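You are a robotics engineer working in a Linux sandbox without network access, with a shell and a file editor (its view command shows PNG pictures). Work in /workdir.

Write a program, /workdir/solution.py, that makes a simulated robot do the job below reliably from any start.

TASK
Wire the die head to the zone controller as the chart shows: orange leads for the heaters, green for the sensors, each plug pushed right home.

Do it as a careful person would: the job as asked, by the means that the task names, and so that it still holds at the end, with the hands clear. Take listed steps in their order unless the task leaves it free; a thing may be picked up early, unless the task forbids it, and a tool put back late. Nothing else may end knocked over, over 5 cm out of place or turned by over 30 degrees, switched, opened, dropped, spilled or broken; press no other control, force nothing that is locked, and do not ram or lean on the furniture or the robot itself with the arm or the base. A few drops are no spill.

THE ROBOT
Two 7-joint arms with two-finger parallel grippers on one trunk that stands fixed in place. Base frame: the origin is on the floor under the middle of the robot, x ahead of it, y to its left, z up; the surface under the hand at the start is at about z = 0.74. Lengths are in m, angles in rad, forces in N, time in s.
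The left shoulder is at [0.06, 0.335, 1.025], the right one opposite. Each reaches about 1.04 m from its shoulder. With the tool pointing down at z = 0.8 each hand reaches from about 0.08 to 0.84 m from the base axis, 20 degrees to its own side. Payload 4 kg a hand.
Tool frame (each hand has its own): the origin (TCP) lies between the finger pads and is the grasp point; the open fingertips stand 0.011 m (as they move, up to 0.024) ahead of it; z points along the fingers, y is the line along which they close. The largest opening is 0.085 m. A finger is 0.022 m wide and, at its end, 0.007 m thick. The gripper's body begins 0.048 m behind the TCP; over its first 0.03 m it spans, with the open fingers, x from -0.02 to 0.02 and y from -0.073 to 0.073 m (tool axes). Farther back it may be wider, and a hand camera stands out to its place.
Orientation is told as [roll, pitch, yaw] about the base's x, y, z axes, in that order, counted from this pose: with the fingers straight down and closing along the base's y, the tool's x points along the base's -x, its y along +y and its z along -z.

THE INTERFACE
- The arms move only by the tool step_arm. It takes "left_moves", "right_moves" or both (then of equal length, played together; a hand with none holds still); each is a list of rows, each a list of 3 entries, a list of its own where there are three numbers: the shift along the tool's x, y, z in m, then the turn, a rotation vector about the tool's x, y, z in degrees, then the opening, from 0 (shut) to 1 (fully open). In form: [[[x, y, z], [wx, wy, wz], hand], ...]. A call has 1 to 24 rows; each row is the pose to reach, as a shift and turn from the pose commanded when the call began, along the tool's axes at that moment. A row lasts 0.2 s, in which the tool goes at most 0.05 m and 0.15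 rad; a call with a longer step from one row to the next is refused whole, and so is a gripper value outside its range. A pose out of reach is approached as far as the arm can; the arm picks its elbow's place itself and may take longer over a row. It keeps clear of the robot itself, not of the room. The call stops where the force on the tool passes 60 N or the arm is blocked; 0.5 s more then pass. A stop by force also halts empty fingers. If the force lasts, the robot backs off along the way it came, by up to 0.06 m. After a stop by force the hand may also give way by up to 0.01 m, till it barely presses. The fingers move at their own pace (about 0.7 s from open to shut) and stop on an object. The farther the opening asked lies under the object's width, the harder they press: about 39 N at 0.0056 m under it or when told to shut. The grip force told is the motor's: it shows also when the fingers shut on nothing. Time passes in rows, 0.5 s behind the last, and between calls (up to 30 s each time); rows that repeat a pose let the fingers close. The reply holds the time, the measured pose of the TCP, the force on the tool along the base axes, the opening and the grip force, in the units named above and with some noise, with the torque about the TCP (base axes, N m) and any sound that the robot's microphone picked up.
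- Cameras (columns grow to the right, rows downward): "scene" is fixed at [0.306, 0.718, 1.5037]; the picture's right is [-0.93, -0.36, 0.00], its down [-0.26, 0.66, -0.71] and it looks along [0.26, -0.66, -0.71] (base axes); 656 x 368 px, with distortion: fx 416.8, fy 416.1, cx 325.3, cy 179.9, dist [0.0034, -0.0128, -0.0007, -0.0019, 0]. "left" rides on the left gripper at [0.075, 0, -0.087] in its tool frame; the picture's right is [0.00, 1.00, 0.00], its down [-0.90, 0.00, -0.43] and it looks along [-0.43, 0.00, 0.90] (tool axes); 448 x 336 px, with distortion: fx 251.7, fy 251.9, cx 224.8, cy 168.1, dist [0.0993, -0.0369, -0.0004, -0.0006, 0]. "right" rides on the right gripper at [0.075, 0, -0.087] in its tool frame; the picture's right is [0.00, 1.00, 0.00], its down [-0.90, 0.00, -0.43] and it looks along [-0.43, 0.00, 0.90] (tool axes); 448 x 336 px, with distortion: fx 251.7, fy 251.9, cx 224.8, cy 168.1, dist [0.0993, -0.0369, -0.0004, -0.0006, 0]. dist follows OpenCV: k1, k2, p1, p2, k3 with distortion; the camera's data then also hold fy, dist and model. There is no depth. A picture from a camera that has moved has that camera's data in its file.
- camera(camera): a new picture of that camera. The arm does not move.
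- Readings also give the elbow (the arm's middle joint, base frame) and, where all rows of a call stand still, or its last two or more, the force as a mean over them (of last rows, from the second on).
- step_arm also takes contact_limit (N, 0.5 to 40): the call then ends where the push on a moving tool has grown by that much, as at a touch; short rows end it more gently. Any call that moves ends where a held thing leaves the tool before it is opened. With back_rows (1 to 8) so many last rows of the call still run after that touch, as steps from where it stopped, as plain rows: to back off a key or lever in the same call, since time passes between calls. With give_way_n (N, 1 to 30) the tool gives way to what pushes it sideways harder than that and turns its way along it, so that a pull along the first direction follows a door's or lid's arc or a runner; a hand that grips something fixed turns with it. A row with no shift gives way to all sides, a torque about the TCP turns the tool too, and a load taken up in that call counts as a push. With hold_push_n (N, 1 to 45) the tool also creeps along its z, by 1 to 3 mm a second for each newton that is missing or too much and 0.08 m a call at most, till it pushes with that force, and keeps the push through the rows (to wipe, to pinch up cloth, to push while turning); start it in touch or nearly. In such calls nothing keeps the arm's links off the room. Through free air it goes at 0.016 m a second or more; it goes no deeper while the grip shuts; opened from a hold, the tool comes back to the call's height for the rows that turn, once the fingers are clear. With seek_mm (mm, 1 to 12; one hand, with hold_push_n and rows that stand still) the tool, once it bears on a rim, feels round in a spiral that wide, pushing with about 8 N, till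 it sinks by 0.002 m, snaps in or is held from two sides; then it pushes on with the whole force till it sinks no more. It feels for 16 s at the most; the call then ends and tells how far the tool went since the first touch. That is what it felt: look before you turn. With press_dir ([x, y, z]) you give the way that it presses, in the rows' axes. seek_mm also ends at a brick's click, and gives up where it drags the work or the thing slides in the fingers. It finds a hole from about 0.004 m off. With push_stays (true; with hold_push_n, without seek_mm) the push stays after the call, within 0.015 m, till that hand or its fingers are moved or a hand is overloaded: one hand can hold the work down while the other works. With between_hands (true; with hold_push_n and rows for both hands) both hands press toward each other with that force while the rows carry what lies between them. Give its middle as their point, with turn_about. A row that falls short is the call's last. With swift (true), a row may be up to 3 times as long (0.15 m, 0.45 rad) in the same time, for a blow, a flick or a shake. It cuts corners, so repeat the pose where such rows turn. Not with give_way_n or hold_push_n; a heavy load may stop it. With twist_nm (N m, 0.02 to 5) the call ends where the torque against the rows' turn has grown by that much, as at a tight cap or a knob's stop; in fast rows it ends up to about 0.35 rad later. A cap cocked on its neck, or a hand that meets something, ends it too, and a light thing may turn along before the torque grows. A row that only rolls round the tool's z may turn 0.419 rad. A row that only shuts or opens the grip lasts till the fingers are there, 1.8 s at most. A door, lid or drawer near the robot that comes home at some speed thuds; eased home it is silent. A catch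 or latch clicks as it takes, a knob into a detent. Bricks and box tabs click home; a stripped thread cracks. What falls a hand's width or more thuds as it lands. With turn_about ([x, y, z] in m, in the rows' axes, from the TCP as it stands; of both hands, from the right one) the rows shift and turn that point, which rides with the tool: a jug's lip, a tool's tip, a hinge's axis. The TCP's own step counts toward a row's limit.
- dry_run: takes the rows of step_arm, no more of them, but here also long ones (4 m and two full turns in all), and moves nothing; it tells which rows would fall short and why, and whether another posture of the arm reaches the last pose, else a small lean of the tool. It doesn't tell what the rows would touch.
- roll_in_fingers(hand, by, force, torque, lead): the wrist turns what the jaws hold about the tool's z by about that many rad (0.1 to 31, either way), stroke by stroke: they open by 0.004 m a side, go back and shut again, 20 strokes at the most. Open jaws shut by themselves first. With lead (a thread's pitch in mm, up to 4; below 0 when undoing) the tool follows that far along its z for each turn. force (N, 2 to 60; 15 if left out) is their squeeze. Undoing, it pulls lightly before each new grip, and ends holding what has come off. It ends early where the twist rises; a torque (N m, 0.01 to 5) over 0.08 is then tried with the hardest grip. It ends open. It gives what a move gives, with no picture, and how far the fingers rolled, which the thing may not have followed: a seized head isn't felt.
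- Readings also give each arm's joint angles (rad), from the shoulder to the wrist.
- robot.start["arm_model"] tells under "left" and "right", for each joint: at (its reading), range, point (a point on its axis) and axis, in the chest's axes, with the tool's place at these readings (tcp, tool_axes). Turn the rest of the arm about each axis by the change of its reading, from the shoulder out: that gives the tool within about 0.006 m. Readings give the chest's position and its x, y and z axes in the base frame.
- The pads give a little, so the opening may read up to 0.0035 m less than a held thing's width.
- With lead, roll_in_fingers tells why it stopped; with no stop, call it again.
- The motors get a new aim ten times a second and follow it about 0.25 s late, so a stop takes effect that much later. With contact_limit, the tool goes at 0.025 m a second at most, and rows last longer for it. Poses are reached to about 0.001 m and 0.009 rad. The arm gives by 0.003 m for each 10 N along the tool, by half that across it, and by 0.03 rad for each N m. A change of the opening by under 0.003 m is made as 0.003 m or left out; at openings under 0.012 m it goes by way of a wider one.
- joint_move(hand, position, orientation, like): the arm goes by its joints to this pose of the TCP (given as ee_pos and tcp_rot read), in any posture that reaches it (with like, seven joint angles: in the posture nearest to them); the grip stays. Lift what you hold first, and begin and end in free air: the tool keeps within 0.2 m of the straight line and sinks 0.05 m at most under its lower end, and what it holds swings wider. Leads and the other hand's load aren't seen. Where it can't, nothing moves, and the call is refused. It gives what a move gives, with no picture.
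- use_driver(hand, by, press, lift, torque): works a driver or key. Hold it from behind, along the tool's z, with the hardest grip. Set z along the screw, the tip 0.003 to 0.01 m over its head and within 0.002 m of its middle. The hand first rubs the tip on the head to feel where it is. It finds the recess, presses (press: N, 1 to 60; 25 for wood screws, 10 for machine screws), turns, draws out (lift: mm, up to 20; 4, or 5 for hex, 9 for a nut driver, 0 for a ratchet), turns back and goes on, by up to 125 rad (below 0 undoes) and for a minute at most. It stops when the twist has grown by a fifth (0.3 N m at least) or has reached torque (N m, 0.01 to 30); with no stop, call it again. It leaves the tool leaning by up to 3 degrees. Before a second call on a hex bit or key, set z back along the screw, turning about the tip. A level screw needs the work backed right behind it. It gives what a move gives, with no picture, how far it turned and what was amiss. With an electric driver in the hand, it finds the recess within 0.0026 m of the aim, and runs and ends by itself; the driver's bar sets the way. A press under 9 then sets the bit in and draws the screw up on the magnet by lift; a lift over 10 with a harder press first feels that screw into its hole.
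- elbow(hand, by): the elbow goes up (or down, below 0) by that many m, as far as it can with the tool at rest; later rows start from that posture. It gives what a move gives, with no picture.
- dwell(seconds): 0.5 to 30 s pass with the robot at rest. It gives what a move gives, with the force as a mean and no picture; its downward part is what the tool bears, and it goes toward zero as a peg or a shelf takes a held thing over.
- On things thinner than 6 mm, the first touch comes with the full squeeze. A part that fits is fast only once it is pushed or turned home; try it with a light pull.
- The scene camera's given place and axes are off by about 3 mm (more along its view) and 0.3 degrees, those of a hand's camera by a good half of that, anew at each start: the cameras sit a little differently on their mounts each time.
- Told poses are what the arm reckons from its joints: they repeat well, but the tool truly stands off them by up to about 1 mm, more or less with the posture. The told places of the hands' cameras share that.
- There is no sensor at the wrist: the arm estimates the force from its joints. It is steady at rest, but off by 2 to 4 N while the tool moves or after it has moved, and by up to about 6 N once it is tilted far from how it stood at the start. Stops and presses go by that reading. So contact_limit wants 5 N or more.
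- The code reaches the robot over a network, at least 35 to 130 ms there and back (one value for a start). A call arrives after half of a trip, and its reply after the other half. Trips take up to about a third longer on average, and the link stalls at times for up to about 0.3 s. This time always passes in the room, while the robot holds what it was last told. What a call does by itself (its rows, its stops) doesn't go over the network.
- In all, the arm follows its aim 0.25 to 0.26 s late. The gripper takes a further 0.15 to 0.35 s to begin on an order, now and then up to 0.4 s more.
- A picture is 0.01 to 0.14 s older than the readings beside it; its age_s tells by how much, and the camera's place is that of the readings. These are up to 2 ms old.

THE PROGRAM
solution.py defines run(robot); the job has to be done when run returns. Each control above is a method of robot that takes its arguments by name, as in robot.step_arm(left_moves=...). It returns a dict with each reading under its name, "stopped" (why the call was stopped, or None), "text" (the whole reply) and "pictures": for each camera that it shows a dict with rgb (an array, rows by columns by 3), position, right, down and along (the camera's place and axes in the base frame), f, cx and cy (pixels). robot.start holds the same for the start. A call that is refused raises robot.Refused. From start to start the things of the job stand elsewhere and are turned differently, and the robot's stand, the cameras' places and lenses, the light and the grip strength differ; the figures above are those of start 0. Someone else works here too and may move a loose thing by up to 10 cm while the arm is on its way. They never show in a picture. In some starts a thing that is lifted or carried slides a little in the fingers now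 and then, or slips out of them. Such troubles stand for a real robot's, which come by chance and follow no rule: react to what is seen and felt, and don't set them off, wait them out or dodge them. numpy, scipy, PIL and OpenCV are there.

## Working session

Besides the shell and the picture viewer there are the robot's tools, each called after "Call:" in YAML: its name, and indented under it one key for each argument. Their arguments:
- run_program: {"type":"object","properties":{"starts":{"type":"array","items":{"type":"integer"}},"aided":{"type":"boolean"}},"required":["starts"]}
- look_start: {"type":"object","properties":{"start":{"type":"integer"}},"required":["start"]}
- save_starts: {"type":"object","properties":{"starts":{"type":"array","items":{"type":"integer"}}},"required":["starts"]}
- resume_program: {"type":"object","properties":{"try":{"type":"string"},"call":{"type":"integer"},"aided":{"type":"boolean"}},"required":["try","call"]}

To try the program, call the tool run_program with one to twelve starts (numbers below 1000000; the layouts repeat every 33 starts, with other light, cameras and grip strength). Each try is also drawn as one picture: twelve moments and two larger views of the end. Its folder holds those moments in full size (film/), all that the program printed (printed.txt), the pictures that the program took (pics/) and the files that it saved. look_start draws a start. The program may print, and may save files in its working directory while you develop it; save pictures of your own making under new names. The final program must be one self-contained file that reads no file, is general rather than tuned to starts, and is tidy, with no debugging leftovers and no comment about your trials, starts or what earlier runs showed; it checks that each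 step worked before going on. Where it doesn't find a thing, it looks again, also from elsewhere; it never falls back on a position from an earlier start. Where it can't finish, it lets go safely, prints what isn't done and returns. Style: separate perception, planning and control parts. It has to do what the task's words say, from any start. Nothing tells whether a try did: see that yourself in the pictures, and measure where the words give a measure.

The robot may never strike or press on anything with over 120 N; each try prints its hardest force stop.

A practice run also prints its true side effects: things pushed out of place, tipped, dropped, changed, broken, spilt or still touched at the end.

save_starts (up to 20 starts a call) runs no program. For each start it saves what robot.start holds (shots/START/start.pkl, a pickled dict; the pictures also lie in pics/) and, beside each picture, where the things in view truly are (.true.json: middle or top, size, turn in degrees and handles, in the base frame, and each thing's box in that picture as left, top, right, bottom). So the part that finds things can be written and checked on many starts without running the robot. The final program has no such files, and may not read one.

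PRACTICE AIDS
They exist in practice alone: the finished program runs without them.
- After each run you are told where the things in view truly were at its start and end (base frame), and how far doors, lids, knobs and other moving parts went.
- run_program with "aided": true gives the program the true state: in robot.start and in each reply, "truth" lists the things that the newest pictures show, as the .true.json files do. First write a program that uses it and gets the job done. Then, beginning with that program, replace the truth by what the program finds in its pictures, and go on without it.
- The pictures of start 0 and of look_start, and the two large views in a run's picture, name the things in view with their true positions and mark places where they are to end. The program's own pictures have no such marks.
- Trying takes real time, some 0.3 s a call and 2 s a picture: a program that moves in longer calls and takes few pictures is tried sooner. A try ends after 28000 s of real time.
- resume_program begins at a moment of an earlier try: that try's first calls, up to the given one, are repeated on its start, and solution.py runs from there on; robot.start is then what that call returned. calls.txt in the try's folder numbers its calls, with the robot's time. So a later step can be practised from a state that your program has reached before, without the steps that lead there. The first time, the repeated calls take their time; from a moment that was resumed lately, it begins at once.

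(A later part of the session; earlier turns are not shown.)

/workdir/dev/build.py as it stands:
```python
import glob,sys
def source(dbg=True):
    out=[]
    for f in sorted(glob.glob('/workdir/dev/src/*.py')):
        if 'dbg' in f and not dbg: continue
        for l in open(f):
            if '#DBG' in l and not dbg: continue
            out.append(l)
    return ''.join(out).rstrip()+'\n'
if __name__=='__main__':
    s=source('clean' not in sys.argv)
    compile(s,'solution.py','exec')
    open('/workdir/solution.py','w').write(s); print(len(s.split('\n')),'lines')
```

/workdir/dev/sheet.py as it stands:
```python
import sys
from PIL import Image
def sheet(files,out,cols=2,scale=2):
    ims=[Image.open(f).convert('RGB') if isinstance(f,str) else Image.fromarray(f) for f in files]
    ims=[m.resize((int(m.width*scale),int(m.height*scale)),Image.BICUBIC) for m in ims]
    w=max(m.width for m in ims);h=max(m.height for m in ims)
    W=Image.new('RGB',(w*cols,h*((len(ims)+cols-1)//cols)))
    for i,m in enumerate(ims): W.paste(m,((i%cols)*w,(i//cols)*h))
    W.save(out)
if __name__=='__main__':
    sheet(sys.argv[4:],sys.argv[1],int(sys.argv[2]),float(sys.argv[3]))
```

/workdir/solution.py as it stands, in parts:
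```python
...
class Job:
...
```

```bash
cd /workdir; python3 dev/build.py clean; cp -r dev/src dev/src_027; cp solution.py dev/final_027.py; python3 /tmp/lint.py 2>/dev/null | grep -v spacing; grep -n -i "dbg\|debug\|note(\|truth\|open(\|pickle\|inject\|VERBOSE" solution.py; awk 'length>120' solution.py | wc -l; grep -n "print(" solution.py; tail -20 solution.py; python3 -c "import solution; print(solution.Job.MOST_MOVES)"; grep -n "^# [A-Z]\|^ *# " solution.py | grep -v -- ----
```

```text
2013 lines
2013 lines
long def next_connections 41
0
2009:        print("Stopped:", trouble)
2012:    print("Not done: " + "; ".join(undone) if undone else "All plugs are home.")
                handling.withdraw()

    def undone(self):
        """What is left of the job, in words."""
        if not self.bench:
            return ["no lead is plugged in"]
        return [f"the plug in {socket.name} is not known to be right home" if socket.plug else f"{socket.name} is empty"
                for socket in self.bench.sockets if not (socket.plug and socket.is_checked)]


def run(robot):
    job = Job(robot)
    try:
        job.run()
    except Exception as trouble:
        # Whatever has gone wrong, no hand may be left holding a lead.
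        print("Stopped:", trouble)
        job.let_go_safely()
    undone = job.undone()
    print("Not done: " + "; ".join(undone) if undone else "All plugs are home.")
60
20:# Dimensions of the parts, and geometry
214:# Perception: pictures
295:# Perception: the socket panels
416:# Perception: the chart
483:# Perception: plugs
777:# Perception: cords
849:# Perception: what is known of the bench
1009:# Planning
1019:# Where the fingers may come down, ahead of and beside the place where they are to shut.
1128:        # Just behind a seated plug, its cord can't give way.
1470:# Control: the arms
1479:    # With the wrist bent this way, the last joint has room to turn the tool far to either side.
1614:# Control: handling a plug
1623:    # How far short of home a plug may seem to be with its pins in the holes: after a push, and at the first touch.
1705:            # The camera can't tell how far off the plug is, but the table under it can.
1858:# The job
1863:    # How far from home a plug may seem to be, by the number of extra pushes that it has had.
1865:    # Tool poses as (x, y, z, yaw, lean), angles in degrees: in the base frame for the first look, else in a panel's.
1872:    # Places of the left camera as (x, y, z, lean) from the middle of the panels. The last of the usual ones is also
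1873:    # where a hand waits.
2008:        # Whatever has gone wrong, no hand may be left holding a lead.
```

Call:
run_program:
  starts: [330,331,332,334,336,342,344,346,348,349,351,32]

```text
start 330: the program ran to its end; ended at 993 s after 639 calls; force stops 0; side effects: none; picture: runs/027_start330/film.png
truly, at the start (base frame, m): orange heater lead middle [0.517, 0.403, 0.743]; orange heater plug middle [0.67, 0.399, 0.749], turned -108.0 degrees; orange heater plug middle [0.644, 0.317, 0.749], turned -108.0 degrees; green sensor lead middle [0.471, 0.169, 0.743]; green sensor plug middle [0.619, 0.209, 0.747], turned -91.0 degrees; green sensor plug middle [0.618, 0.123, 0.747], turned -91.0 degrees; orange heater lead middle [0.45, -0.009, 0.743]; orange heater plug middle [0.588, 0.063, 0.749], turned -79.0 degrees; orange heater plug middle [0.6, -0.023, 0.749], turned -86.0 degrees; green sensor lead middle [0.413, -0.084, 0.743]; green sensor plug middle [0.564, -0.086, 0.747], turned -101.0 degrees; green sensor plug middle [0.545, -0.168, 0.747], turned -107.0 degrees; orange heater lead middle [0.448, -0.298, 0.743]; orange heater plug middle [0.579, -0.218, 0.749], turned -75.0 degrees; orange heater plug middle [0.601, -0.302, 0.749], turned -75.0 degrees; green sensor lead middle [0.464, -0.456, 0.743]
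truly, at the end (base frame, m): orange heater lead middle [0.541, 0.022, 0.763]; orange heater plug middle [0.652, -0.095, 0.79], turned -90.0 degrees; orange heater plug middle [0.652, 0.133, 0.789], turned -90.0 degrees; green sensor lead middle [0.556, -0.028, 0.769]; green sensor plug middle [0.653, 0.179, 0.79], turned -90.0 degrees; green sensor plug middle [0.652, -0.233, 0.79], turned -90.0 degrees; orange heater lead middle [0.557, 0.021, 0.772]; orange heater plug middle [0.652, 0.225, 0.79], turned -90.0 degrees; orange heater plug middle [0.652, -0.187, 0.79], turned -90.0 degrees; green sensor lead middle [0.517, -0.031, 0.758]; green sensor plug middle [0.652, 0.087, 0.79], turned -90.0 degrees; green sensor plug middle [0.652, -0.141, 0.79], turned -90.0 degrees; orange heater lead middle [0.53, -0.12, 0.761]; orange heater plug middle [0.652, 0.041, 0.79], turned -90.0 degrees; orange heater plug middle [0.652, -0.279, 0.79], turned -90.0 degrees; green sensor lead middle [0.53, -0.162, 0.764]
All plugs are home.

start 331: the program ran to its end; ended at 975 s after 595 calls; force stops 0; side effects: none; picture: runs/027_start331/film.png
truly, at the start (base frame, m): orange heater lead middle [0.569, 0.528, 0.743]; orange heater plug middle [0.717, 0.489, 0.749], turned -121.0 degrees; orange heater plug middle [0.672, 0.415, 0.749], turned -121.0 degrees; green sensor lead middle [0.437, 0.238, 0.743]; green sensor plug middle [0.579, 0.299, 0.747], turned -83.0 degrees; green sensor plug middle [0.589, 0.214, 0.747], turned -83.0 degrees; orange heater lead middle [0.488, -0.004, 0.743]; orange heater plug middle [0.578, 0.115, 0.749], turned -57.0 degrees; orange heater plug middle [0.626, 0.042, 0.749], turned -57.0 degrees;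 green sensor lead middle [0.329, 0.057, 0.74]; green sensor plug middle [0.472, 0.113, 0.747], turned -85.0 degrees; green sensor plug middle [0.48, 0.028, 0.747], turned -85.0 degrees; orange heater lead middle [0.437, -0.122, 0.743]; orange heater plug middle [0.59, -0.136, 0.749], turned -112.0 degrees; orange heater plug middle [0.558, -0.216, 0.749], turned -112.0 degrees; green sensor lead middle [0.603, -0.428, 0.743]
truly, at the end (base frame, m): orange heater lead middle [0.529, 0.126, 0.778]; orange heater plug middle [0.652, 0.005, 0.79], turned -90.0 degrees; orange heater plug middle [0.652, 0.233, 0.79], turned -90.0 degrees; green sensor lead middle [0.556, 0.073, 0.774]; green sensor plug middle [0.653, 0.279, 0.79], turned -90.0 degrees; green sensor plug middle [0.652, -0.133, 0.79], turned -90.0 degrees; orange heater lead middle [0.555, 0.117, 0.767]; orange heater plug middle [0.652, 0.325, 0.79], turned -90.0 degrees; orange heater plug middle [0.652, -0.087, 0.79], turned -90.0 degrees; green sensor lead middle [0.517, 0.074, 0.758]; green sensor plug middle [0.653, 0.187, 0.79], turned -90.0 degrees; green sensor plug middle [0.652, -0.041, 0.79], turned -90.0 degrees; orange heater lead middle [0.529, -0.018, 0.763]; orange heater plug middle [0.652, 0.141, 0.79], turned -90.0 degrees; orange heater plug middle [0.652, -0.179, 0.79], turned -90.0 degrees; green sensor lead middle [0.544, -0.065, 0.772]
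All plugs are home.

start 332: the program ran to its end; ended at 909 s after 587 calls; force stops 0; side effects: none; picture: runs/027_start332/film.png
truly, at the start (base frame, m): orange heater lead middle [0.474, 0.327, 0.743]; orange heater plug middle [0.608, 0.402, 0.749], turned -77.0 degrees; orange heater plug middle [0.627, 0.318, 0.749], turned -77.0 degrees; green sensor lead middle [0.433, 0.175, 0.743]; green sensor plug middle [0.582, 0.215, 0.747], turned -91.0 degrees; green sensor plug middle [0.58, 0.129, 0.747], turned -91.0 degrees; orange heater lead middle [0.435, 0.054, 0.743]; orange heater plug middle [0.587, 0.079, 0.749], turned -97.0 degrees; orange heater plug middle [0.576, -0.007, 0.749], turned -97.0 degrees; green sensor lead middle [0.417, -0.168, 0.743]; green sensor plug middle [0.545, -0.082, 0.747], turned -72.0 degrees; green sensor plug middle [0.571, -0.164, 0.747], turned -72.0 degrees; orange heater lead middle [0.424, -0.275, 0.743]; orange heater plug middle [0.568, -0.222, 0.749], turned -86.0 degrees; orange heater plug middle [0.573, -0.308, 0.749], turned -86.0 degrees; green sensor lead middle [0.489, -0.474, 0.743]
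truly, at the end (base frame, m): orange heater lead middle [0.54, 0.025, 0.765]; orange heater plug middle [0.652, -0.095, 0.79], turned -90.0 degrees; orange heater plug middle [0.652, 0.133, 0.79], turned -90.0 degrees; green sensor lead middle [0.557, -0.028, 0.767]; green sensor plug middle [0.652, 0.179, 0.79], turned -90.0 degrees; green sensor plug middle [0.652, -0.233, 0.79], turned -90.0 degrees; orange heater lead middle [0.557, 0.018, 0.763]; orange heater plug middle [0.652, 0.225, 0.79], turned -90.0 degrees; orange heater plug middle [0.652, -0.187, 0.79], turned -90.0 degrees; green sensor lead middle [0.518, -0.029, 0.757]; green sensor plug middle [0.652, 0.087, 0.79], turned -90.0 degrees; green sensor plug middle [0.652, -0.141, 0.79], turned -91.0 degrees; orange heater lead middle [0.529, -0.119, 0.763]; orange heater plug middle [0.652, 0.041, 0.79], turned -90.0 degrees; orange heater plug middle [0.652, -0.279, 0.79], turned -90.0 degrees; green sensor lead middle [0.53, -0.163, 0.763]
All plugs are home.

start 334: the program ran to its end; ended at 975 s after 632 calls; force stops 0; side effects: none; picture: runs/027_start334/film.png
truly, at the start (base frame, m): orange heater lead middle [0.563, 0.612, 0.743]; orange heater plug middle [0.71, 0.567, 0.749], turned -123.0 degrees; orange heater plug middle [0.662, 0.495, 0.749], turned -124.0 degrees; green sensor lead middle [0.377, 0.295, 0.743]; green sensor plug middle [0.52, 0.351, 0.747], turned -85.0 degrees; green sensor plug middle [0.528, 0.266, 0.747], turned -85.0 degrees; orange heater lead middle [0.375, 0.18, 0.743]; orange heater plug middle [0.523, 0.22, 0.749], turned -91.0 degrees; orange heater plug middle [0.521, 0.133, 0.749], turned -91.0 degrees; green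 sensor lead middle [0.383, 0.03, 0.743]; green sensor plug middle [0.529, 0.076, 0.747], turned -89.0 degrees; green sensor plug middle [0.531, -0.01, 0.747], turned -89.0 degrees; orange heater lead middle [0.297, -0.024, 0.742]; orange heater plug middle [0.445, 0.012, 0.749], turned -92.0 degrees; orange heater plug middle [0.442, -0.071, 0.749], turned -92.0 degrees; green sensor lead middle [0.541, -0.231, 0.743]
truly, at the end (base frame, m): orange heater lead middle [0.513, 0.167, 0.774]; orange heater plug middle [0.602, -0.037, 0.79], turned -90.0 degrees; orange heater plug middle [0.602, 0.375, 0.79], turned -90.0 degrees; green sensor lead middle [0.507, 0.126, 0.765]; green sensor plug middle [0.603, 0.329, 0.79], turned -90.0 degrees; green sensor plug middle [0.602, -0.083, 0.79], turned -90.0 degrees; orange heater lead middle [0.467, 0.158, 0.761]; orange heater plug middle [0.602, 0.283, 0.79], turned -90.0 degrees; orange heater plug middle [0.602, 0.055, 0.79], turned -90.0 degrees; green sensor lead middle [0.469, 0.134, 0.757]; green sensor plug middle [0.603, 0.237, 0.79], turned -90.0 degrees; green sensor plug middle [0.602, 0.009, 0.79], turned -90.0 degrees; orange heater lead middle [0.478, 0.036, 0.765]; orange heater plug middle [0.602, 0.191, 0.79], turned -90.0 degrees; orange heater plug middle [0.602, -0.129, 0.79], turned -90.0 degrees; green sensor lead middle [0.493, -0.015, 0.777]
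All plugs are home.

start 336: the program ran to its end; ended at 1223 s after 716 calls; force stops 0; side effects: none; picture: runs/027_start336/film.png
truly, at the start (base frame, m): orange heater lead middle [0.463, 0.37, 0.743]; orange heater plug middle [0.616, 0.381, 0.749], turned -103.0 degrees; orange heater plug middle [0.597, 0.296, 0.749], turned -103.0 degrees; green sensor lead middle [0.313, 0.19, 0.743]; green sensor plug middle [0.467, 0.19, 0.747], turned -106.0 degrees; green sensor plug middle [0.443, 0.108, 0.747], turned -106.0 degrees; orange heater lead middle [0.365, 0.046, 0.743]; orange heater plug middle [0.515, 0.059, 0.749], turned -100.0 degrees; orange heater plug middle [0.503, -0.026, 0.749], turned -95.0 degrees; green sensor lead middle [0.288, -0.054, 0.743]; green sensor plug middle [0.43, 0.008, 0.747], turned -85.0 degrees; green sensor plug middle [0.44, -0.078, 0.747], turned -82.0 degrees; orange heater lead middle [0.317, -0.313, 0.743]; orange heater plug middle [0.424, -0.204, 0.749], turned -61.0 degrees; orange heater plug middle [0.467, -0.279, 0.749], turned -61.0 degrees; green sensor lead middle [0.475, -0.444, 0.743]
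truly, at the end (base frame, m): orange heater lead middle [0.459, 0.018, 0.778]; orange heater plug middle [0.552, -0.187, 0.789], turned -90.0 degrees; orange heater plug middle [0.552, 0.225, 0.79], turned -90.0 degrees; green sensor lead middle [0.455, -0.026, 0.775]; green sensor plug middle [0.553, 0.179, 0.79], turned -90.0 degrees; green sensor plug middle [0.552, -0.233, 0.79], turned -90.0 degrees; orange heater lead middle [0.417, 0.009, 0.759]; orange heater plug middle [0.552, 0.133, 0.79], turned -90.0 degrees; orange heater plug middle [0.552, -0.095, 0.79], turned -90.0 degrees; green sensor lead middle [0.417, -0.023, 0.759]; green sensor plug middle [0.553, 0.087, 0.79], turned -90.0 degrees; green sensor plug middle [0.552, -0.141, 0.79], turned -90.0 degrees; orange heater lead middle [0.429, -0.12, 0.763]; orange heater plug middle [0.552, 0.041, 0.79], turned -90.0 degrees; orange heater plug middle [0.552, -0.279, 0.79], turned -90.0 degrees; green sensor lead middle [0.442, -0.164, 0.773]
All plugs are home.

start 342: the program ran to its end; ended at 881 s after 585 calls; force stops 0; side effects: none; picture: runs/027_start342/film.png
truly, at the start (base frame, m): orange heater lead middle [0.46, 0.372, 0.743]; orange heater plug middle [0.613, 0.362, 0.749], turned -110.0 degrees; orange heater plug middle [0.583, 0.281, 0.749], turned -110.0 degrees; green sensor lead middle [0.471, 0.143, 0.743]; green sensor plug middle [0.613, 0.202, 0.747], turned -84.0 degrees; green sensor plug middle [0.623, 0.116, 0.747], turned -84.0 degrees; orange heater lead middle [0.428, -0.023, 0.743]; orange heater plug middle [0.551, 0.069, 0.749], turned -70.0 degrees; orange heater plug middle [0.582, -0.012, 0.749], turned -70.0 degrees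; green sensor lead middle [0.431, -0.134, 0.743]; green sensor plug middle [0.577, -0.084, 0.747], turned -87.0 degrees; green sensor plug middle [0.581, -0.17, 0.747], turned -87.0 degrees; orange heater lead middle [0.376, -0.289, 0.743]; orange heater plug middle [0.5, -0.199, 0.749], turned -70.0 degrees; orange heater plug middle [0.529, -0.28, 0.749], turned -70.0 degrees; green sensor lead middle [0.49, -0.468, 0.743]
truly, at the end (base frame, m): orange heater lead middle [0.56, 0.019, 0.772]; orange heater plug middle [0.652, -0.187, 0.79], turned -90.0 degrees; orange heater plug middle [0.652, 0.225, 0.79], turned -90.0 degrees; green sensor lead middle [0.556, -0.027, 0.769]; green sensor plug middle [0.653, 0.179, 0.79], turned -90.0 degrees; green sensor plug middle [0.652, -0.233, 0.79], turned -90.0 degrees; orange heater lead middle [0.516, 0.017, 0.758]; orange heater plug middle [0.652, 0.133, 0.79], turned -90.0 degrees; orange heater plug middle [0.652, -0.095, 0.79], turned -91.0 degrees; green sensor lead middle [0.518, -0.025, 0.756]; green sensor plug middle [0.652, 0.087, 0.79], turned -90.0 degrees; green sensor plug middle [0.652, -0.141, 0.79], turned -90.0 degrees; orange heater lead middle [0.529, -0.117, 0.764]; orange heater plug middle [0.652, 0.041, 0.79], turned -90.0 degrees; orange heater plug middle [0.651, -0.279, 0.789], turned -91.0 degrees; green sensor lead middle [0.529, -0.164, 0.765]
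All plugs are home.

start 344: the program ran to its end; ended at 1153 s after 693 calls; force stops 0; side effects: none; picture: runs/027_start344/film.png
truly, at the start (base frame, m): orange heater lead middle [0.554, 0.349, 0.743]; orange heater plug middle [0.684, 0.431, 0.749], turned -74.0 degrees; orange heater plug middle [0.707, 0.348, 0.749], turned -74.0 degrees; green sensor lead middle [0.493, 0.198, 0.743]; green sensor plug middle [0.638, 0.26, 0.747], turned -80.0 degrees; green sensor plug middle [0.642, 0.174, 0.747], turned -83.0 degrees; orange heater lead middle [0.459, 0.081, 0.743]; orange heater plug middle [0.591, 0.124, 0.749], turned -93.0 degrees; orange heater plug middle [0.62, 0.043, 0.749], turned -95.0 degrees; green sensor lead middle [0.442, -0.087, 0.743]; green sensor plug middle [0.576, -0.012, 0.747], turned -76.0 degrees; green sensor plug middle [0.595, -0.096, 0.747], turned -76.0 degrees; orange heater lead middle [0.526, -0.249, 0.744]; orange heater plug middle [0.658, -0.172, 0.749], turned -81.0 degrees; orange heater plug middle [0.672, -0.258, 0.749], turned -81.0 degrees; green sensor lead middle [0.425, -0.202, 0.743]
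truly, at the end (base frame, m): orange heater lead middle [0.578, 0.076, 0.78]; orange heater plug middle [0.702, -0.045, 0.79], turned -90.0 degrees; orange heater plug middle [0.702, 0.183, 0.79], turned -90.0 degrees; green sensor lead middle [0.608, 0.022, 0.766]; green sensor plug middle [0.702, 0.229, 0.79], turned -90.0 degrees; green sensor plug middle [0.702, -0.183, 0.79], turned -90.0 degrees; orange heater lead middle [0.61, 0.061, 0.768]; orange heater plug middle [0.702, 0.275, 0.79], turned -90.0 degrees; orange heater plug middle [0.702, -0.137, 0.791], turned -89.0 degrees; green sensor lead middle [0.567, 0.025, 0.758]; green sensor plug middle [0.702, 0.137, 0.79], turned -90.0 degrees; green sensor plug middle [0.702, -0.091, 0.79], turned -90.0 degrees; orange heater lead middle [0.58, -0.075, 0.76]; orange heater plug middle [0.702, 0.091, 0.79], turned -90.0 degrees; orange heater plug middle [0.702, -0.229, 0.79], turned -90.0 degrees; green sensor lead middle [0.58, -0.116, 0.762]
All plugs are home.

start 346: the program ran to its end; ended at 1071 s after 711 calls; force stops 0; side effects: none; picture: runs/027_start346/film.png
truly, at the start (base frame, m): orange heater lead middle [0.47, 0.408, 0.743]; orange heater plug middle [0.604, 0.484, 0.749], turned -77.0 degrees; orange heater plug middle [0.624, 0.399, 0.749], turned -77.0 degrees; green sensor lead middle [0.469, 0.269, 0.743]; green sensor plug middle [0.621, 0.295, 0.747], turned -97.0 degrees; green sensor plug middle [0.611, 0.209, 0.747], turned -97.0 degrees; orange heater lead middle [0.457, 0.076, 0.744]; orange heater plug middle [0.587, 0.152, 0.749], turned -79.0 degrees; orange heater plug middle [0.604, 0.067, 0.749], turned -79.0 degrees; green sensor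 lead middle [0.357, 0.1, 0.742]; green sensor plug middle [0.508, 0.133, 0.747], turned -94.0 degrees; green sensor plug middle [0.502, 0.047, 0.747], turned -94.0 degrees; orange heater lead middle [0.425, -0.117, 0.743]; orange heater plug middle [0.577, -0.095, 0.749], turned -98.0 degrees; orange heater plug middle [0.564, -0.18, 0.749], turned -98.0 degrees; green sensor lead middle [0.384, -0.241, 0.743]
truly, at the end (base frame, m): orange heater lead middle [0.559, 0.118, 0.777]; orange heater plug middle [0.652, -0.087, 0.79], turned -90.0 degrees; orange heater plug middle [0.652, 0.325, 0.79], turned -90.0 degrees; green sensor lead middle [0.555, 0.072, 0.771]; green sensor plug middle [0.652, 0.279, 0.79], turned -89.0 degrees; green sensor plug middle [0.652, -0.133, 0.79], turned -90.0 degrees; orange heater lead middle [0.523, 0.092, 0.76]; orange heater plug middle [0.652, 0.233, 0.79], turned -90.0 degrees; orange heater plug middle [0.652, 0.005, 0.79], turned -90.0 degrees; green sensor lead middle [0.517, 0.074, 0.759]; green sensor plug middle [0.652, 0.187, 0.79], turned -90.0 degrees; green sensor plug middle [0.652, -0.041, 0.79], turned -90.0 degrees; orange heater lead middle [0.529, -0.019, 0.763]; orange heater plug middle [0.652, 0.141, 0.79], turned -90.0 degrees; orange heater plug middle [0.652, -0.179, 0.79], turned -90.0 degrees; green sensor lead middle [0.541, -0.065, 0.778]
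All plugs are home.

start 348: the program ran to its end; ended at 1064 s after 676 calls; force stops 0; side effects: none; picture: runs/027_start348/film.png
truly, at the start (base frame, m): orange heater lead middle [0.558, 0.479, 0.743]; orange heater plug middle [0.708, 0.511, 0.749], turned -94.0 degrees; orange heater plug middle [0.701, 0.425, 0.749], turned -94.0 degrees; green sensor lead middle [0.478, 0.325, 0.743]; green sensor plug middle [0.63, 0.301, 0.747], turned -115.0 degrees; green sensor plug middle [0.594, 0.223, 0.747], turned -115.0 degrees; orange heater lead middle [0.512, 0.152, 0.743]; orange heater plug middle [0.664, 0.176, 0.749], turned -97.0 degrees; orange heater plug middle [0.652, 0.091, 0.749], turned -97.0 degrees; green sensor lead middle [0.458, 0.01, 0.743]; green sensor plug middle [0.61, 0.036, 0.747], turned -97.0 degrees; green sensor plug middle [0.6, -0.05, 0.747], turned -97.0 degrees; orange heater lead middle [0.451, -0.157, 0.744]; orange heater plug middle [0.607, -0.131, 0.749], turned -92.0 degrees; orange heater plug middle [0.587, -0.222, 0.749], turned -99.0 degrees; green sensor lead middle [0.529, -0.2, 0.743]
truly, at the end (base frame, m): orange heater lead middle [0.59, 0.123, 0.764]; orange heater plug middle [0.702, 0.005, 0.789], turned -90.0 degrees; orange heater plug middle [0.702, 0.233, 0.79], turned -90.0 degrees; green sensor lead middle [0.607, 0.072, 0.766]; green sensor plug middle [0.703, 0.279, 0.79], turned -90.0 degrees; green sensor plug middle [0.702, -0.133, 0.79], turned -90.0 degrees; orange heater lead middle [0.607, 0.119, 0.763]; orange heater plug middle [0.702, 0.325, 0.79], turned -90.0 degrees; orange heater plug middle [0.702, -0.087, 0.79], turned -90.0 degrees; green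 sensor lead middle [0.568, 0.072, 0.757]; green sensor plug middle [0.702, 0.187, 0.79], turned -90.0 degrees; green sensor plug middle [0.702, -0.041, 0.79], turned -90.0 degrees; orange heater lead middle [0.579, -0.019, 0.762]; orange heater plug middle [0.702, 0.141, 0.79], turned -90.0 degrees; orange heater plug middle [0.702, -0.179, 0.79], turned -90.0 degrees; green sensor lead middle [0.58, -0.069, 0.769]
All plugs are home.

start 349: the program ran to its end; ended at 1251 s after 782 calls; force stops 0; side effects: none; picture: runs/027_start349/film.png
truly, at the start (base frame, m): orange heater lead middle [0.521, 0.437, 0.743]; orange heater plug middle [0.671, 0.406, 0.749], turned -118.0 degrees; orange heater plug middle [0.63, 0.329, 0.749], turned -118.0 degrees; green sensor lead middle [0.44, 0.161, 0.743]; green sensor plug middle [0.585, 0.213, 0.747], turned -87.0 degrees; green sensor plug middle [0.59, 0.127, 0.747], turned -87.0 degrees; orange heater lead middle [0.473, -0.031, 0.746]; orange heater plug middle [0.616, 0.018, 0.749], turned -89.0 degrees; orange heater plug middle [0.617, -0.068, 0.749], turned -89.0 degrees; green sensor lead middle [0.371, -0.004, 0.742]; green sensor plug middle [0.522, 0.024, 0.747], turned -95.0 degrees; green sensor plug middle [0.514, -0.061, 0.747], turned -96.0 degrees; orange heater lead middle [0.45, -0.341, 0.743]; orange heater plug middle [0.563, -0.236, 0.749], turned -63.0 degrees; orange heater plug middle [0.6, -0.314, 0.749], turned -67.0 degrees; green sensor lead middle [0.399, -0.444, 0.744]
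truly, at the end (base frame, m): orange heater lead middle [0.543, 0.022, 0.757]; orange heater plug middle [0.652, -0.095, 0.79], turned -90.0 degrees; orange heater plug middle [0.652, 0.133, 0.79], turned -90.0 degrees; green sensor lead middle [0.515, -0.028, 0.763]; green sensor plug middle [0.652, 0.087, 0.79], turned -90.0 degrees; green sensor plug middle [0.652, -0.141, 0.79], turned -90.0 degrees; orange heater lead middle [0.566, 0.024, 0.769]; orange heater plug middle [0.652, -0.187, 0.79], turned -90.0 degrees; orange heater plug middle [0.652, 0.225, 0.79], turned -90.0 degrees; green sensor lead middle [0.558, -0.025, 0.765]; green sensor plug middle [0.653, 0.179, 0.79], turned -90.0 degrees; green sensor plug middle [0.652, -0.233, 0.79], turned -90.0 degrees; orange heater lead middle [0.529, -0.118, 0.763]; orange heater plug middle [0.652, 0.041, 0.79], turned -90.0 degrees; orange heater plug middle [0.652, -0.279, 0.79], turned -90.0 degrees; green sensor lead middle [0.542, -0.165, 0.776]
All plugs are home.

start 351: the program ran to its end; ended at 1077 s after 685 calls; force stops 0; side effects: none; picture: runs/027_start351/film.png
truly, at the start (base frame, m): orange heater lead middle [0.417, 0.347, 0.743]; orange heater plug middle [0.55, 0.423, 0.749], turned -77.0 degrees; orange heater plug middle [0.57, 0.338, 0.749], turned -77.0 degrees; green sensor lead middle [0.401, 0.162, 0.743]; green sensor plug middle [0.534, 0.239, 0.747], turned -76.0 degrees; green sensor plug middle [0.555, 0.155, 0.747], turned -76.0 degrees; orange heater lead middle [0.402, 0.055, 0.743]; orange heater plug middle [0.545, 0.11, 0.749], turned -85.0 degrees; orange heater plug middle [0.552, 0.024, 0.749], turned -86.0 degrees; green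 sensor lead middle [0.39, -0.061, 0.743]; green sensor plug middle [0.529, -0.024, 0.747], turned -96.0 degrees; green sensor plug middle [0.545, -0.109, 0.747], turned -92.0 degrees; orange heater lead middle [0.314, -0.103, 0.743]; orange heater plug middle [0.471, -0.077, 0.749], turned -97.0 degrees; orange heater plug middle [0.45, -0.156, 0.749], turned -97.0 degrees; green sensor lead middle [0.29, -0.328, 0.741]
truly, at the end (base frame, m): orange heater lead middle [0.508, 0.069, 0.777]; orange heater plug middle [0.602, -0.137, 0.79], turned -90.0 degrees; orange heater plug middle [0.602, 0.275, 0.79], turned -90.0 degrees; green sensor lead middle [0.466, 0.022, 0.762]; green sensor plug middle [0.602, 0.137, 0.79], turned -90.0 degrees; green sensor plug middle [0.602, -0.091, 0.79], turned -90.0 degrees; orange heater lead middle [0.467, 0.07, 0.757]; orange heater plug middle [0.602, 0.183, 0.79], turned -90.0 degrees; orange heater plug middle [0.602, -0.045, 0.79], turned -90.0 degrees; green sensor lead middle [0.508, 0.028, 0.767]; green sensor plug middle [0.602, 0.229, 0.79], turned -90.0 degrees; green sensor plug middle [0.602, -0.183, 0.79], turned -90.0 degrees; orange heater lead middle [0.501, -0.061, 0.767]; orange heater plug middle [0.602, 0.091, 0.79], turned -90.0 degrees; orange heater plug middle [0.602, -0.229, 0.79], turned -91.0 degrees; green sensor lead middle [0.48, -0.115, 0.762]
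All plugs are home.

start 32: the program ran to its end; ended at 1928 s after 1147 calls; force stops 0; side effects: none; picture: runs/027_start32/film.png
truly, at the start (base frame, m): orange heater lead middle [0.491, 0.311, 0.744]; orange heater plug middle [0.589, 0.435, 0.749], turned -55.0 degrees; orange heater plug middle [0.632, 0.357, 0.749], turned -55.0 degrees; green sensor lead middle [0.464, 0.202, 0.744]; green sensor plug middle [0.589, 0.292, 0.747], turned -66.0 degrees; green sensor plug middle [0.615, 0.216, 0.747], turned -74.0 degrees; orange heater lead middle [0.485, 0.104, 0.743]; orange heater plug middle [0.629, 0.144, 0.749], turned -84.0 degrees; orange heater plug middle [0.634, 0.059, 0.749], turned -93.0 degrees; green sensor lead middle [0.512, -0.021, 0.743]; green sensor plug middle [0.663, 0.012, 0.747], turned -94.0 degrees; green sensor plug middle [0.657, -0.074, 0.747], turned -94.0 degrees; orange heater lead middle [0.402, -0.061, 0.742]; orange heater plug middle [0.544, -0.006, 0.749], turned -84.0 degrees; orange heater plug middle [0.552, -0.092, 0.749], turned -91.0 degrees; green sensor lead middle [0.394, -0.129, 0.743]
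truly, at the end (base frame, m): orange heater lead middle [0.655, 0.182, 0.788]; orange heater plug middle [0.701, 0.233, 0.79], turned -90.0 degrees; orange heater plug middle [0.702, 0.005, 0.789], turned -90.0 degrees; green sensor lead middle [0.622, 0.067, 0.783]; green sensor plug middle [0.703, 0.279, 0.79], turned -90.0 degrees; green sensor plug middle [0.702, -0.133, 0.79], turned -90.0 degrees; orange heater lead middle [0.614, 0.124, 0.776]; orange heater plug middle [0.701, 0.324, 0.79], turned -89.0 degrees; orange heater plug middle [0.702, -0.087, 0.789], turned -91.0 degrees; green sensor lead middle [0.567, 0.069, 0.758]; green sensor plug middle [0.702, 0.187, 0.79], turned -90.0 degrees; green sensor plug middle [0.702, -0.041, 0.79], turned -90.0 degrees; orange heater lead middle [0.583, -0.025, 0.766]; orange heater plug middle [0.702, 0.141, 0.79], turned -90.0 degrees; orange heater plug middle [0.702, -0.179, 0.79], turned -90.0 degrees; green sensor lead middle [0.583, -0.068, 0.767]
All plugs are home.
```

```bash
cd /workdir; ls runs/027_start32 runs/027_start32/film; ls runs/027_start32/pics | tail -8; head -c 1500 runs/027_start32/calls.txt; echo; cat /tmp/ends.py; grep -il "thud" runs/027_*/*.txt
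```

```text
runs/027_start32:
calls.txt
film
film.png
pics
printed.txt
solution.py

runs/027_start32/film:
00_0s.png
01_74s.png
02_121s.png
03_194s.png
04_316s.png
05_440s.png
06_688s.png
07_915s.png
08_1130s.png
09_1391s.png
10_1624s.png
11_1928s.png
994_right.json
994_right.png
996_left.json
996_left.png
997_right.json
997_right.png
999_left.json
999_left.png
1 2.1 s step_arm
2 2.3 s camera
3 2.4 s camera
4 5.2 s step_arm
5 5.3 s camera
6 5.4 s camera
7 8.0 s step_arm
8 8.1 s camera
9 8.3 s camera
10 10.7 s step_arm
11 10.8 s camera
12 11.0 s camera
13 13.0 s step_arm
14 13.1 s camera
15 13.2 s camera
16 17.5 s step_arm
17 19.7 s step_arm
18 19.8 s camera
19 23.1 s step_arm
20 39.5 s joint_move
21 55.8 s joint_move
22 67.2 s joint_move
23 69.4 s step_arm
24 69.6 s camera
25 69.7 s camera
26 71.5 s step_arm
27 71.6 s camera
28 71.9 s camera
29 73.8 s step_arm
30 73.9 s camera
31 74.1 s camera
32 82.3 s dry_run
33 85.3 s step_arm
34 85.5 s camera
35 87.0 s step_arm
36 88.7 s step_arm
37 89.9 s step_arm
38 91.1 s step_arm
39 91.9 s step_arm
40 92.9 s step_arm
41 95.4 s step_arm
42 97.9 s step_arm
43 100.2 s step_arm
44 103.7 s step_arm
45 105.3 s step_arm
46 106.6 s step_arm
47 107.8 s step_arm
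48 115.2 s step_arm
49 116.8 s step_arm
50 119.2 s step_arm
51 119.3 s camera
52 119.5 s camera
53 121.2 s step_arm
54 121.4 s camera
55 121.5 s camera
56 123.4 s step_arm
57 123.5 s camera
58 123.6 s camera
59 128.8 s dry_run
60 131.7 s step_arm
61 131.8 s camera
62 133.4 s step_arm
63 135.2 s step_arm
64 136.2 s step_arm
65 137.9 s step_arm
66 138.7 s step_arm
67 138.8 s camera
68 140.0 s step_arm
69 142.4 s step_arm
70 145.0 s step_arm
71 147.9 s step_arm
72 148.0 s camera
73 149.6 s step_arm
74 151.4 s step_arm
75 153.6 s step_arm
76 154.5 s step_arm
77 155.3 s step_arm
78 156.1 s step_arm
79 156.9 s step_arm
80 157.8 s step_arm
81 158.6 s
# ends.py GLOB : the last look down on the sockets of each try, rectified, with the home outlines
import sys,glob; sys.path.insert(0,'/workdir/dev')
from lib import *
import soldbg; soldbg.DBG['file']='off'
rows=[]
for d in sorted(glob.glob('/workdir/runs/'+sys.argv[1])):
    R=Run(d.split('/')[-1]); n=R.tagged('inspect')[-1][0]; b=bench_at(R,n); ims=[]
    for c,P,S in zip([c for c in R.cams if c<=n][-2:],R.panels,(b.sockets[:6],b.sockets[6:])):
        v=R.view(c); st=0.00045
        g=plane_grid(P.pose.position+0.007*UP,-P.pose.axes[:,1],-P.pose.axes[:,0],np.arange(-0.145,0.145,st),np.arange(-0.006,0.045,st))
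        im=np.dstack([v.sample(v.rgb[...,k],g) for k in range(3)]); im=np.clip(im*150/np.percentile(im,70),0,255).astype(np.uint8)
        ims.append(im)
    im=np.ascontiguousarray(np.hstack(ims)); cv2.putText(im,d.split('start')[-1],(3,105),0,.6,(255,0,0),2); rows.append(im)
    print(d[-8:],[l.split('inspect')[1].strip() for l in open(d+'/dbg.txt') if 'inspect' in l][-2:])
Image.fromarray(np.vstack(rows)).save('/workdir/v/a.png')
```

View /workdir/runs/027_start32/film.png

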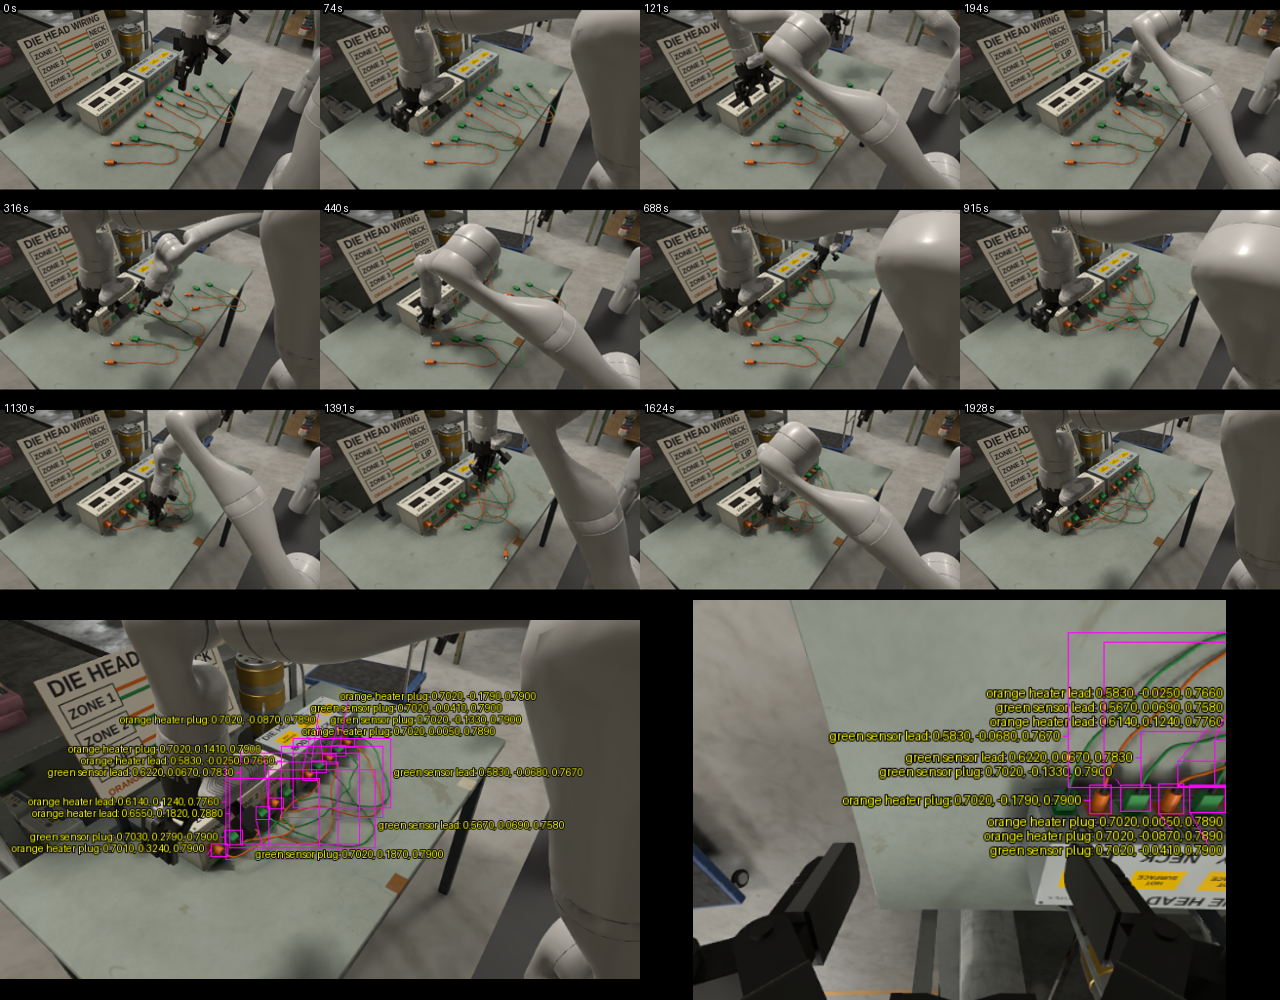

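```bash
cd /workdir; cat dev/lib.py; cat runs/027_start32/pics/999_left.json | head -c 900; ls runs/027_start32/pics | sort -n | tail -14
```

```text
import sys; sys.path.insert(0,'/workdir/dev')
import build
open('/tmp/soldbg.py','w').write(build.source())
sys.path.insert(0,'/tmp')
from soldbg import *
from sheet import sheet
import pickle
def tool_of(st,c): return Pose(np.array(st[c+'_ee_pos']),Rotation.from_euler('xyz',st[c+'_tcp_rot']).as_matrix()@TOOL_DOWN)
def mkview(pic,c,st,m=np.zeros(6)): return View(pic,c,tool_of(st,c),st[c+'_width'],m)
def load5(s):
    L=pickle.load(open(f'/workdir/runs/005_start{s}/log.pkl','rb'))
    return [mkview(r['pictures'][c],c,r['state']) for c,r in L],L
def tplugs(truth):
    out=[]
    for t in truth:
        if t['name'].endswith('plug'):
            k=HEATER if 'orange' in t['name'] else SENSOR
            out.append((k,np.array(t['centre']),np.radians(t['yaw']+90),t))
    return out
def draw_plug(im,v,g,z,off=(0,0)):
    for part,col in zip([plug_body(g.kind),np.array([[-0.0138,0,0],[-0.0243,0,0]])],[(255,255,0),(0,255,255),(255,0,255)]):
        h=cv2.convexHull((((v.project(g.pose.to_base(part))-off+0.5)*z-0.5)*8).astype(np.int32))
        cv2.polylines(im,[h],True,col,1,cv2.LINE_AA,3)
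def crop_plug(v,g,z=None,size=220,chan=None):
    c=v.project(g.pose.position); r=int(0.04/g.pixel_size); z=size/(2*r)
    off=np.round(c).astype(int)-r
    src=v.rgb if chan is None else np.dstack([chan*255]*3)
    src=cv2.copyMakeBorder(src.astype(np.float32),400,400,400,400,cv2.BORDER_CONSTANT)
    im=np.clip(cv2.resize(src[off[1]+400:off[1]+400+2*r,off[0]+400:off[0]+400+2*r],(size,size),interpolation=cv2.INTER_LINEAR),0,255).astype(np.uint8)
    draw_plug(im,v,g,z,off)
    cv2.putText(im,'%.2f %.0f'%(g.misfit,np.degrees(wrapped(g.pose.yaw))),(3,14),0,0.5,(255,60,60),1)
    return im
from PIL import Image
def unplain(x):
    if isinstance(x,tuple) and x and isinstance(x[0],str) and x[0]=='pose': return Pose(x[1],x[2])
    if isinstance(x,str) and x in('heater','sensor'): return HEATER if x=='heater' else SENSOR
    if isinstance(x,(list,tuple)): return [unplain(y) for y in x]
    if isinstance(x,dict): return {k:unplain(y) for k,y in x.items()}
    return x
class Run:
    def __init__(s,name):
        s.dir='/workdir/runs/'+name; d=pickle.load(open(s.dir+'/log.pkl','rb'))
        s.log=d['log']; s.notes=[(n,t,unplain(pickle.loads(b))) for n,t,b in d['notes']]
        s.state={}; st=None; s.reply={}
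        for n,name,kw,e in s.log:
            if 'left_ee_pos' in e: st=e
            s.state[n]=st; s.reply[n]=e
        c=s.tagged('calib'); s.mounts=c[0][1][0] if c else dict.fromkeys(HANDS,np.zeros(6))
        s.panels=[Panel(p) for p in c[0][1][1]] if c else None
        s.cams=[n for n,name,kw,e in s.log if name=='camera']
    def tagged(s,tag): return [(n,d) for n,t,d in s.notes if t==tag]
    def rgb(s,n):
        import glob
        fs=sorted((f for f in glob.glob(s.dir+'/pics/*.png') if not f.split('/')[-1].startswith('000_')),key=lambda f:int(f.split('/')[-1].split('_')[0]))
        fs=fs[-len(s.cams):]
        return np.array(Image.open(fs[s.cams.index(n)]).convert('RGB'))
    def view(s,n):
        (c,p),=s.reply[n]['pictures'].items()
        return mkview(dict(p,rgb=s.rgb(n)),c,s.state[n],s.mounts[c])
    def truth(s,n): return s.reply[n]['truth']
def mosaic(views,mid,step=0.0015,z=0.745,x0=-0.38,x1=0.1,yw=0.56):
    g=plane_grid(np.r_[mid[:2],z],-heading(np.pi/2),-heading(0),np.arange(-yw,yw,step),np.arange(-x1,-x0,step))
    best=np.full(g.shape[:2],9.);out=np.zeros(g.shape,np.uint8)
    for v in views:
        d=np.linalg.norm(g-v.pose.position,axis=-1)+9*(~v.sees(g))
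        im=np.dstack([v.sample(v.rgb[...,k],g) for k in range(3)])
        out[d<best]=im[d<best]; best=np.minimum(best,d)
    return out
def bench_at(R,n):
    n,d=min(R.tagged('survey'),key=lambda s:abs(s[0]-n))
    b=Bench(R.panels,[(0,1),(1,0),(2,2)])
    for kind,pose,sock,cord,seen,partner in d[1]:
        p=Plug(kind,pose,cord=cord,is_seen=seen); b.plugs.append(p)
        if sock is not None: p.socket=b.sockets[sock]; p.socket.plug=p
    for p,e in zip(b.plugs,d[1]): p.partner=b.plugs[e[5]] if e[5] is not None else None
    b.cords=dict(zip(KINDS,d[2])); return b
def show_move(b,m):
    p=m.plug; g=m.grip
    return '%d%s%+.2f>%s%s%d%s%s(%.1f/%.1f)'%(b.plugs.index(p),p.kind.name[0],b.across(p.pose),b.sockets.index(m.socket) if m.socket else 'CORD'*g.is_on_cord+'PIN'*int(0.005<g.width<0.016 and not is_on_edge(p.pose))+str(b.middle.to_local(m.end.position)[:2].round(2)),m.hand[0],round(np.degrees(g.tool.lean)),'R'*int(abs(wrapped(g.tool.yaw+np.pi-p.pose.yaw))>2),(lambda e:'e%d,%d'%tuple(e) if e.any() else '')((turned(-g.tool.yaw-np.pi)@g.entry*1000).round()[:2]),g.risk,m.cost)
def rebench(R,n):
    n,d=min(R.tagged('survey'),key=lambda s:abs(s[0]-n))
    b=bench_at(R,n); V=[R.view(c) for c in [c for c in R.cams if c<=n][-d[0]:]]
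    for v in V: b.hide_fixtures(v)
    b.track_cords(V); return b,V
{"position": [0.4452, 0.351, 1.0503], "right": [0.0001, 1.0, -0.0], "down": [0.9952, -0.0001, 0.0985], "along": [0.0985, -0.0, -0.9952], "f": 251.7, "cx": 224.8, "cy": 168.1, "fy": 251.9, "dist": [0.0993, -0.0369, -0.0004, -0.0006, 0], "model": "radial", "age_s": 0.037}1200_right.json
1200_right.png
1202_left.json
1202_left.png
1203_right.json
1203_right.png
1205_left.json
1205_left.png
1206_right.json
1206_right.png
1208_left.json
1208_left.png
1209_right.json
1209_right.png
```

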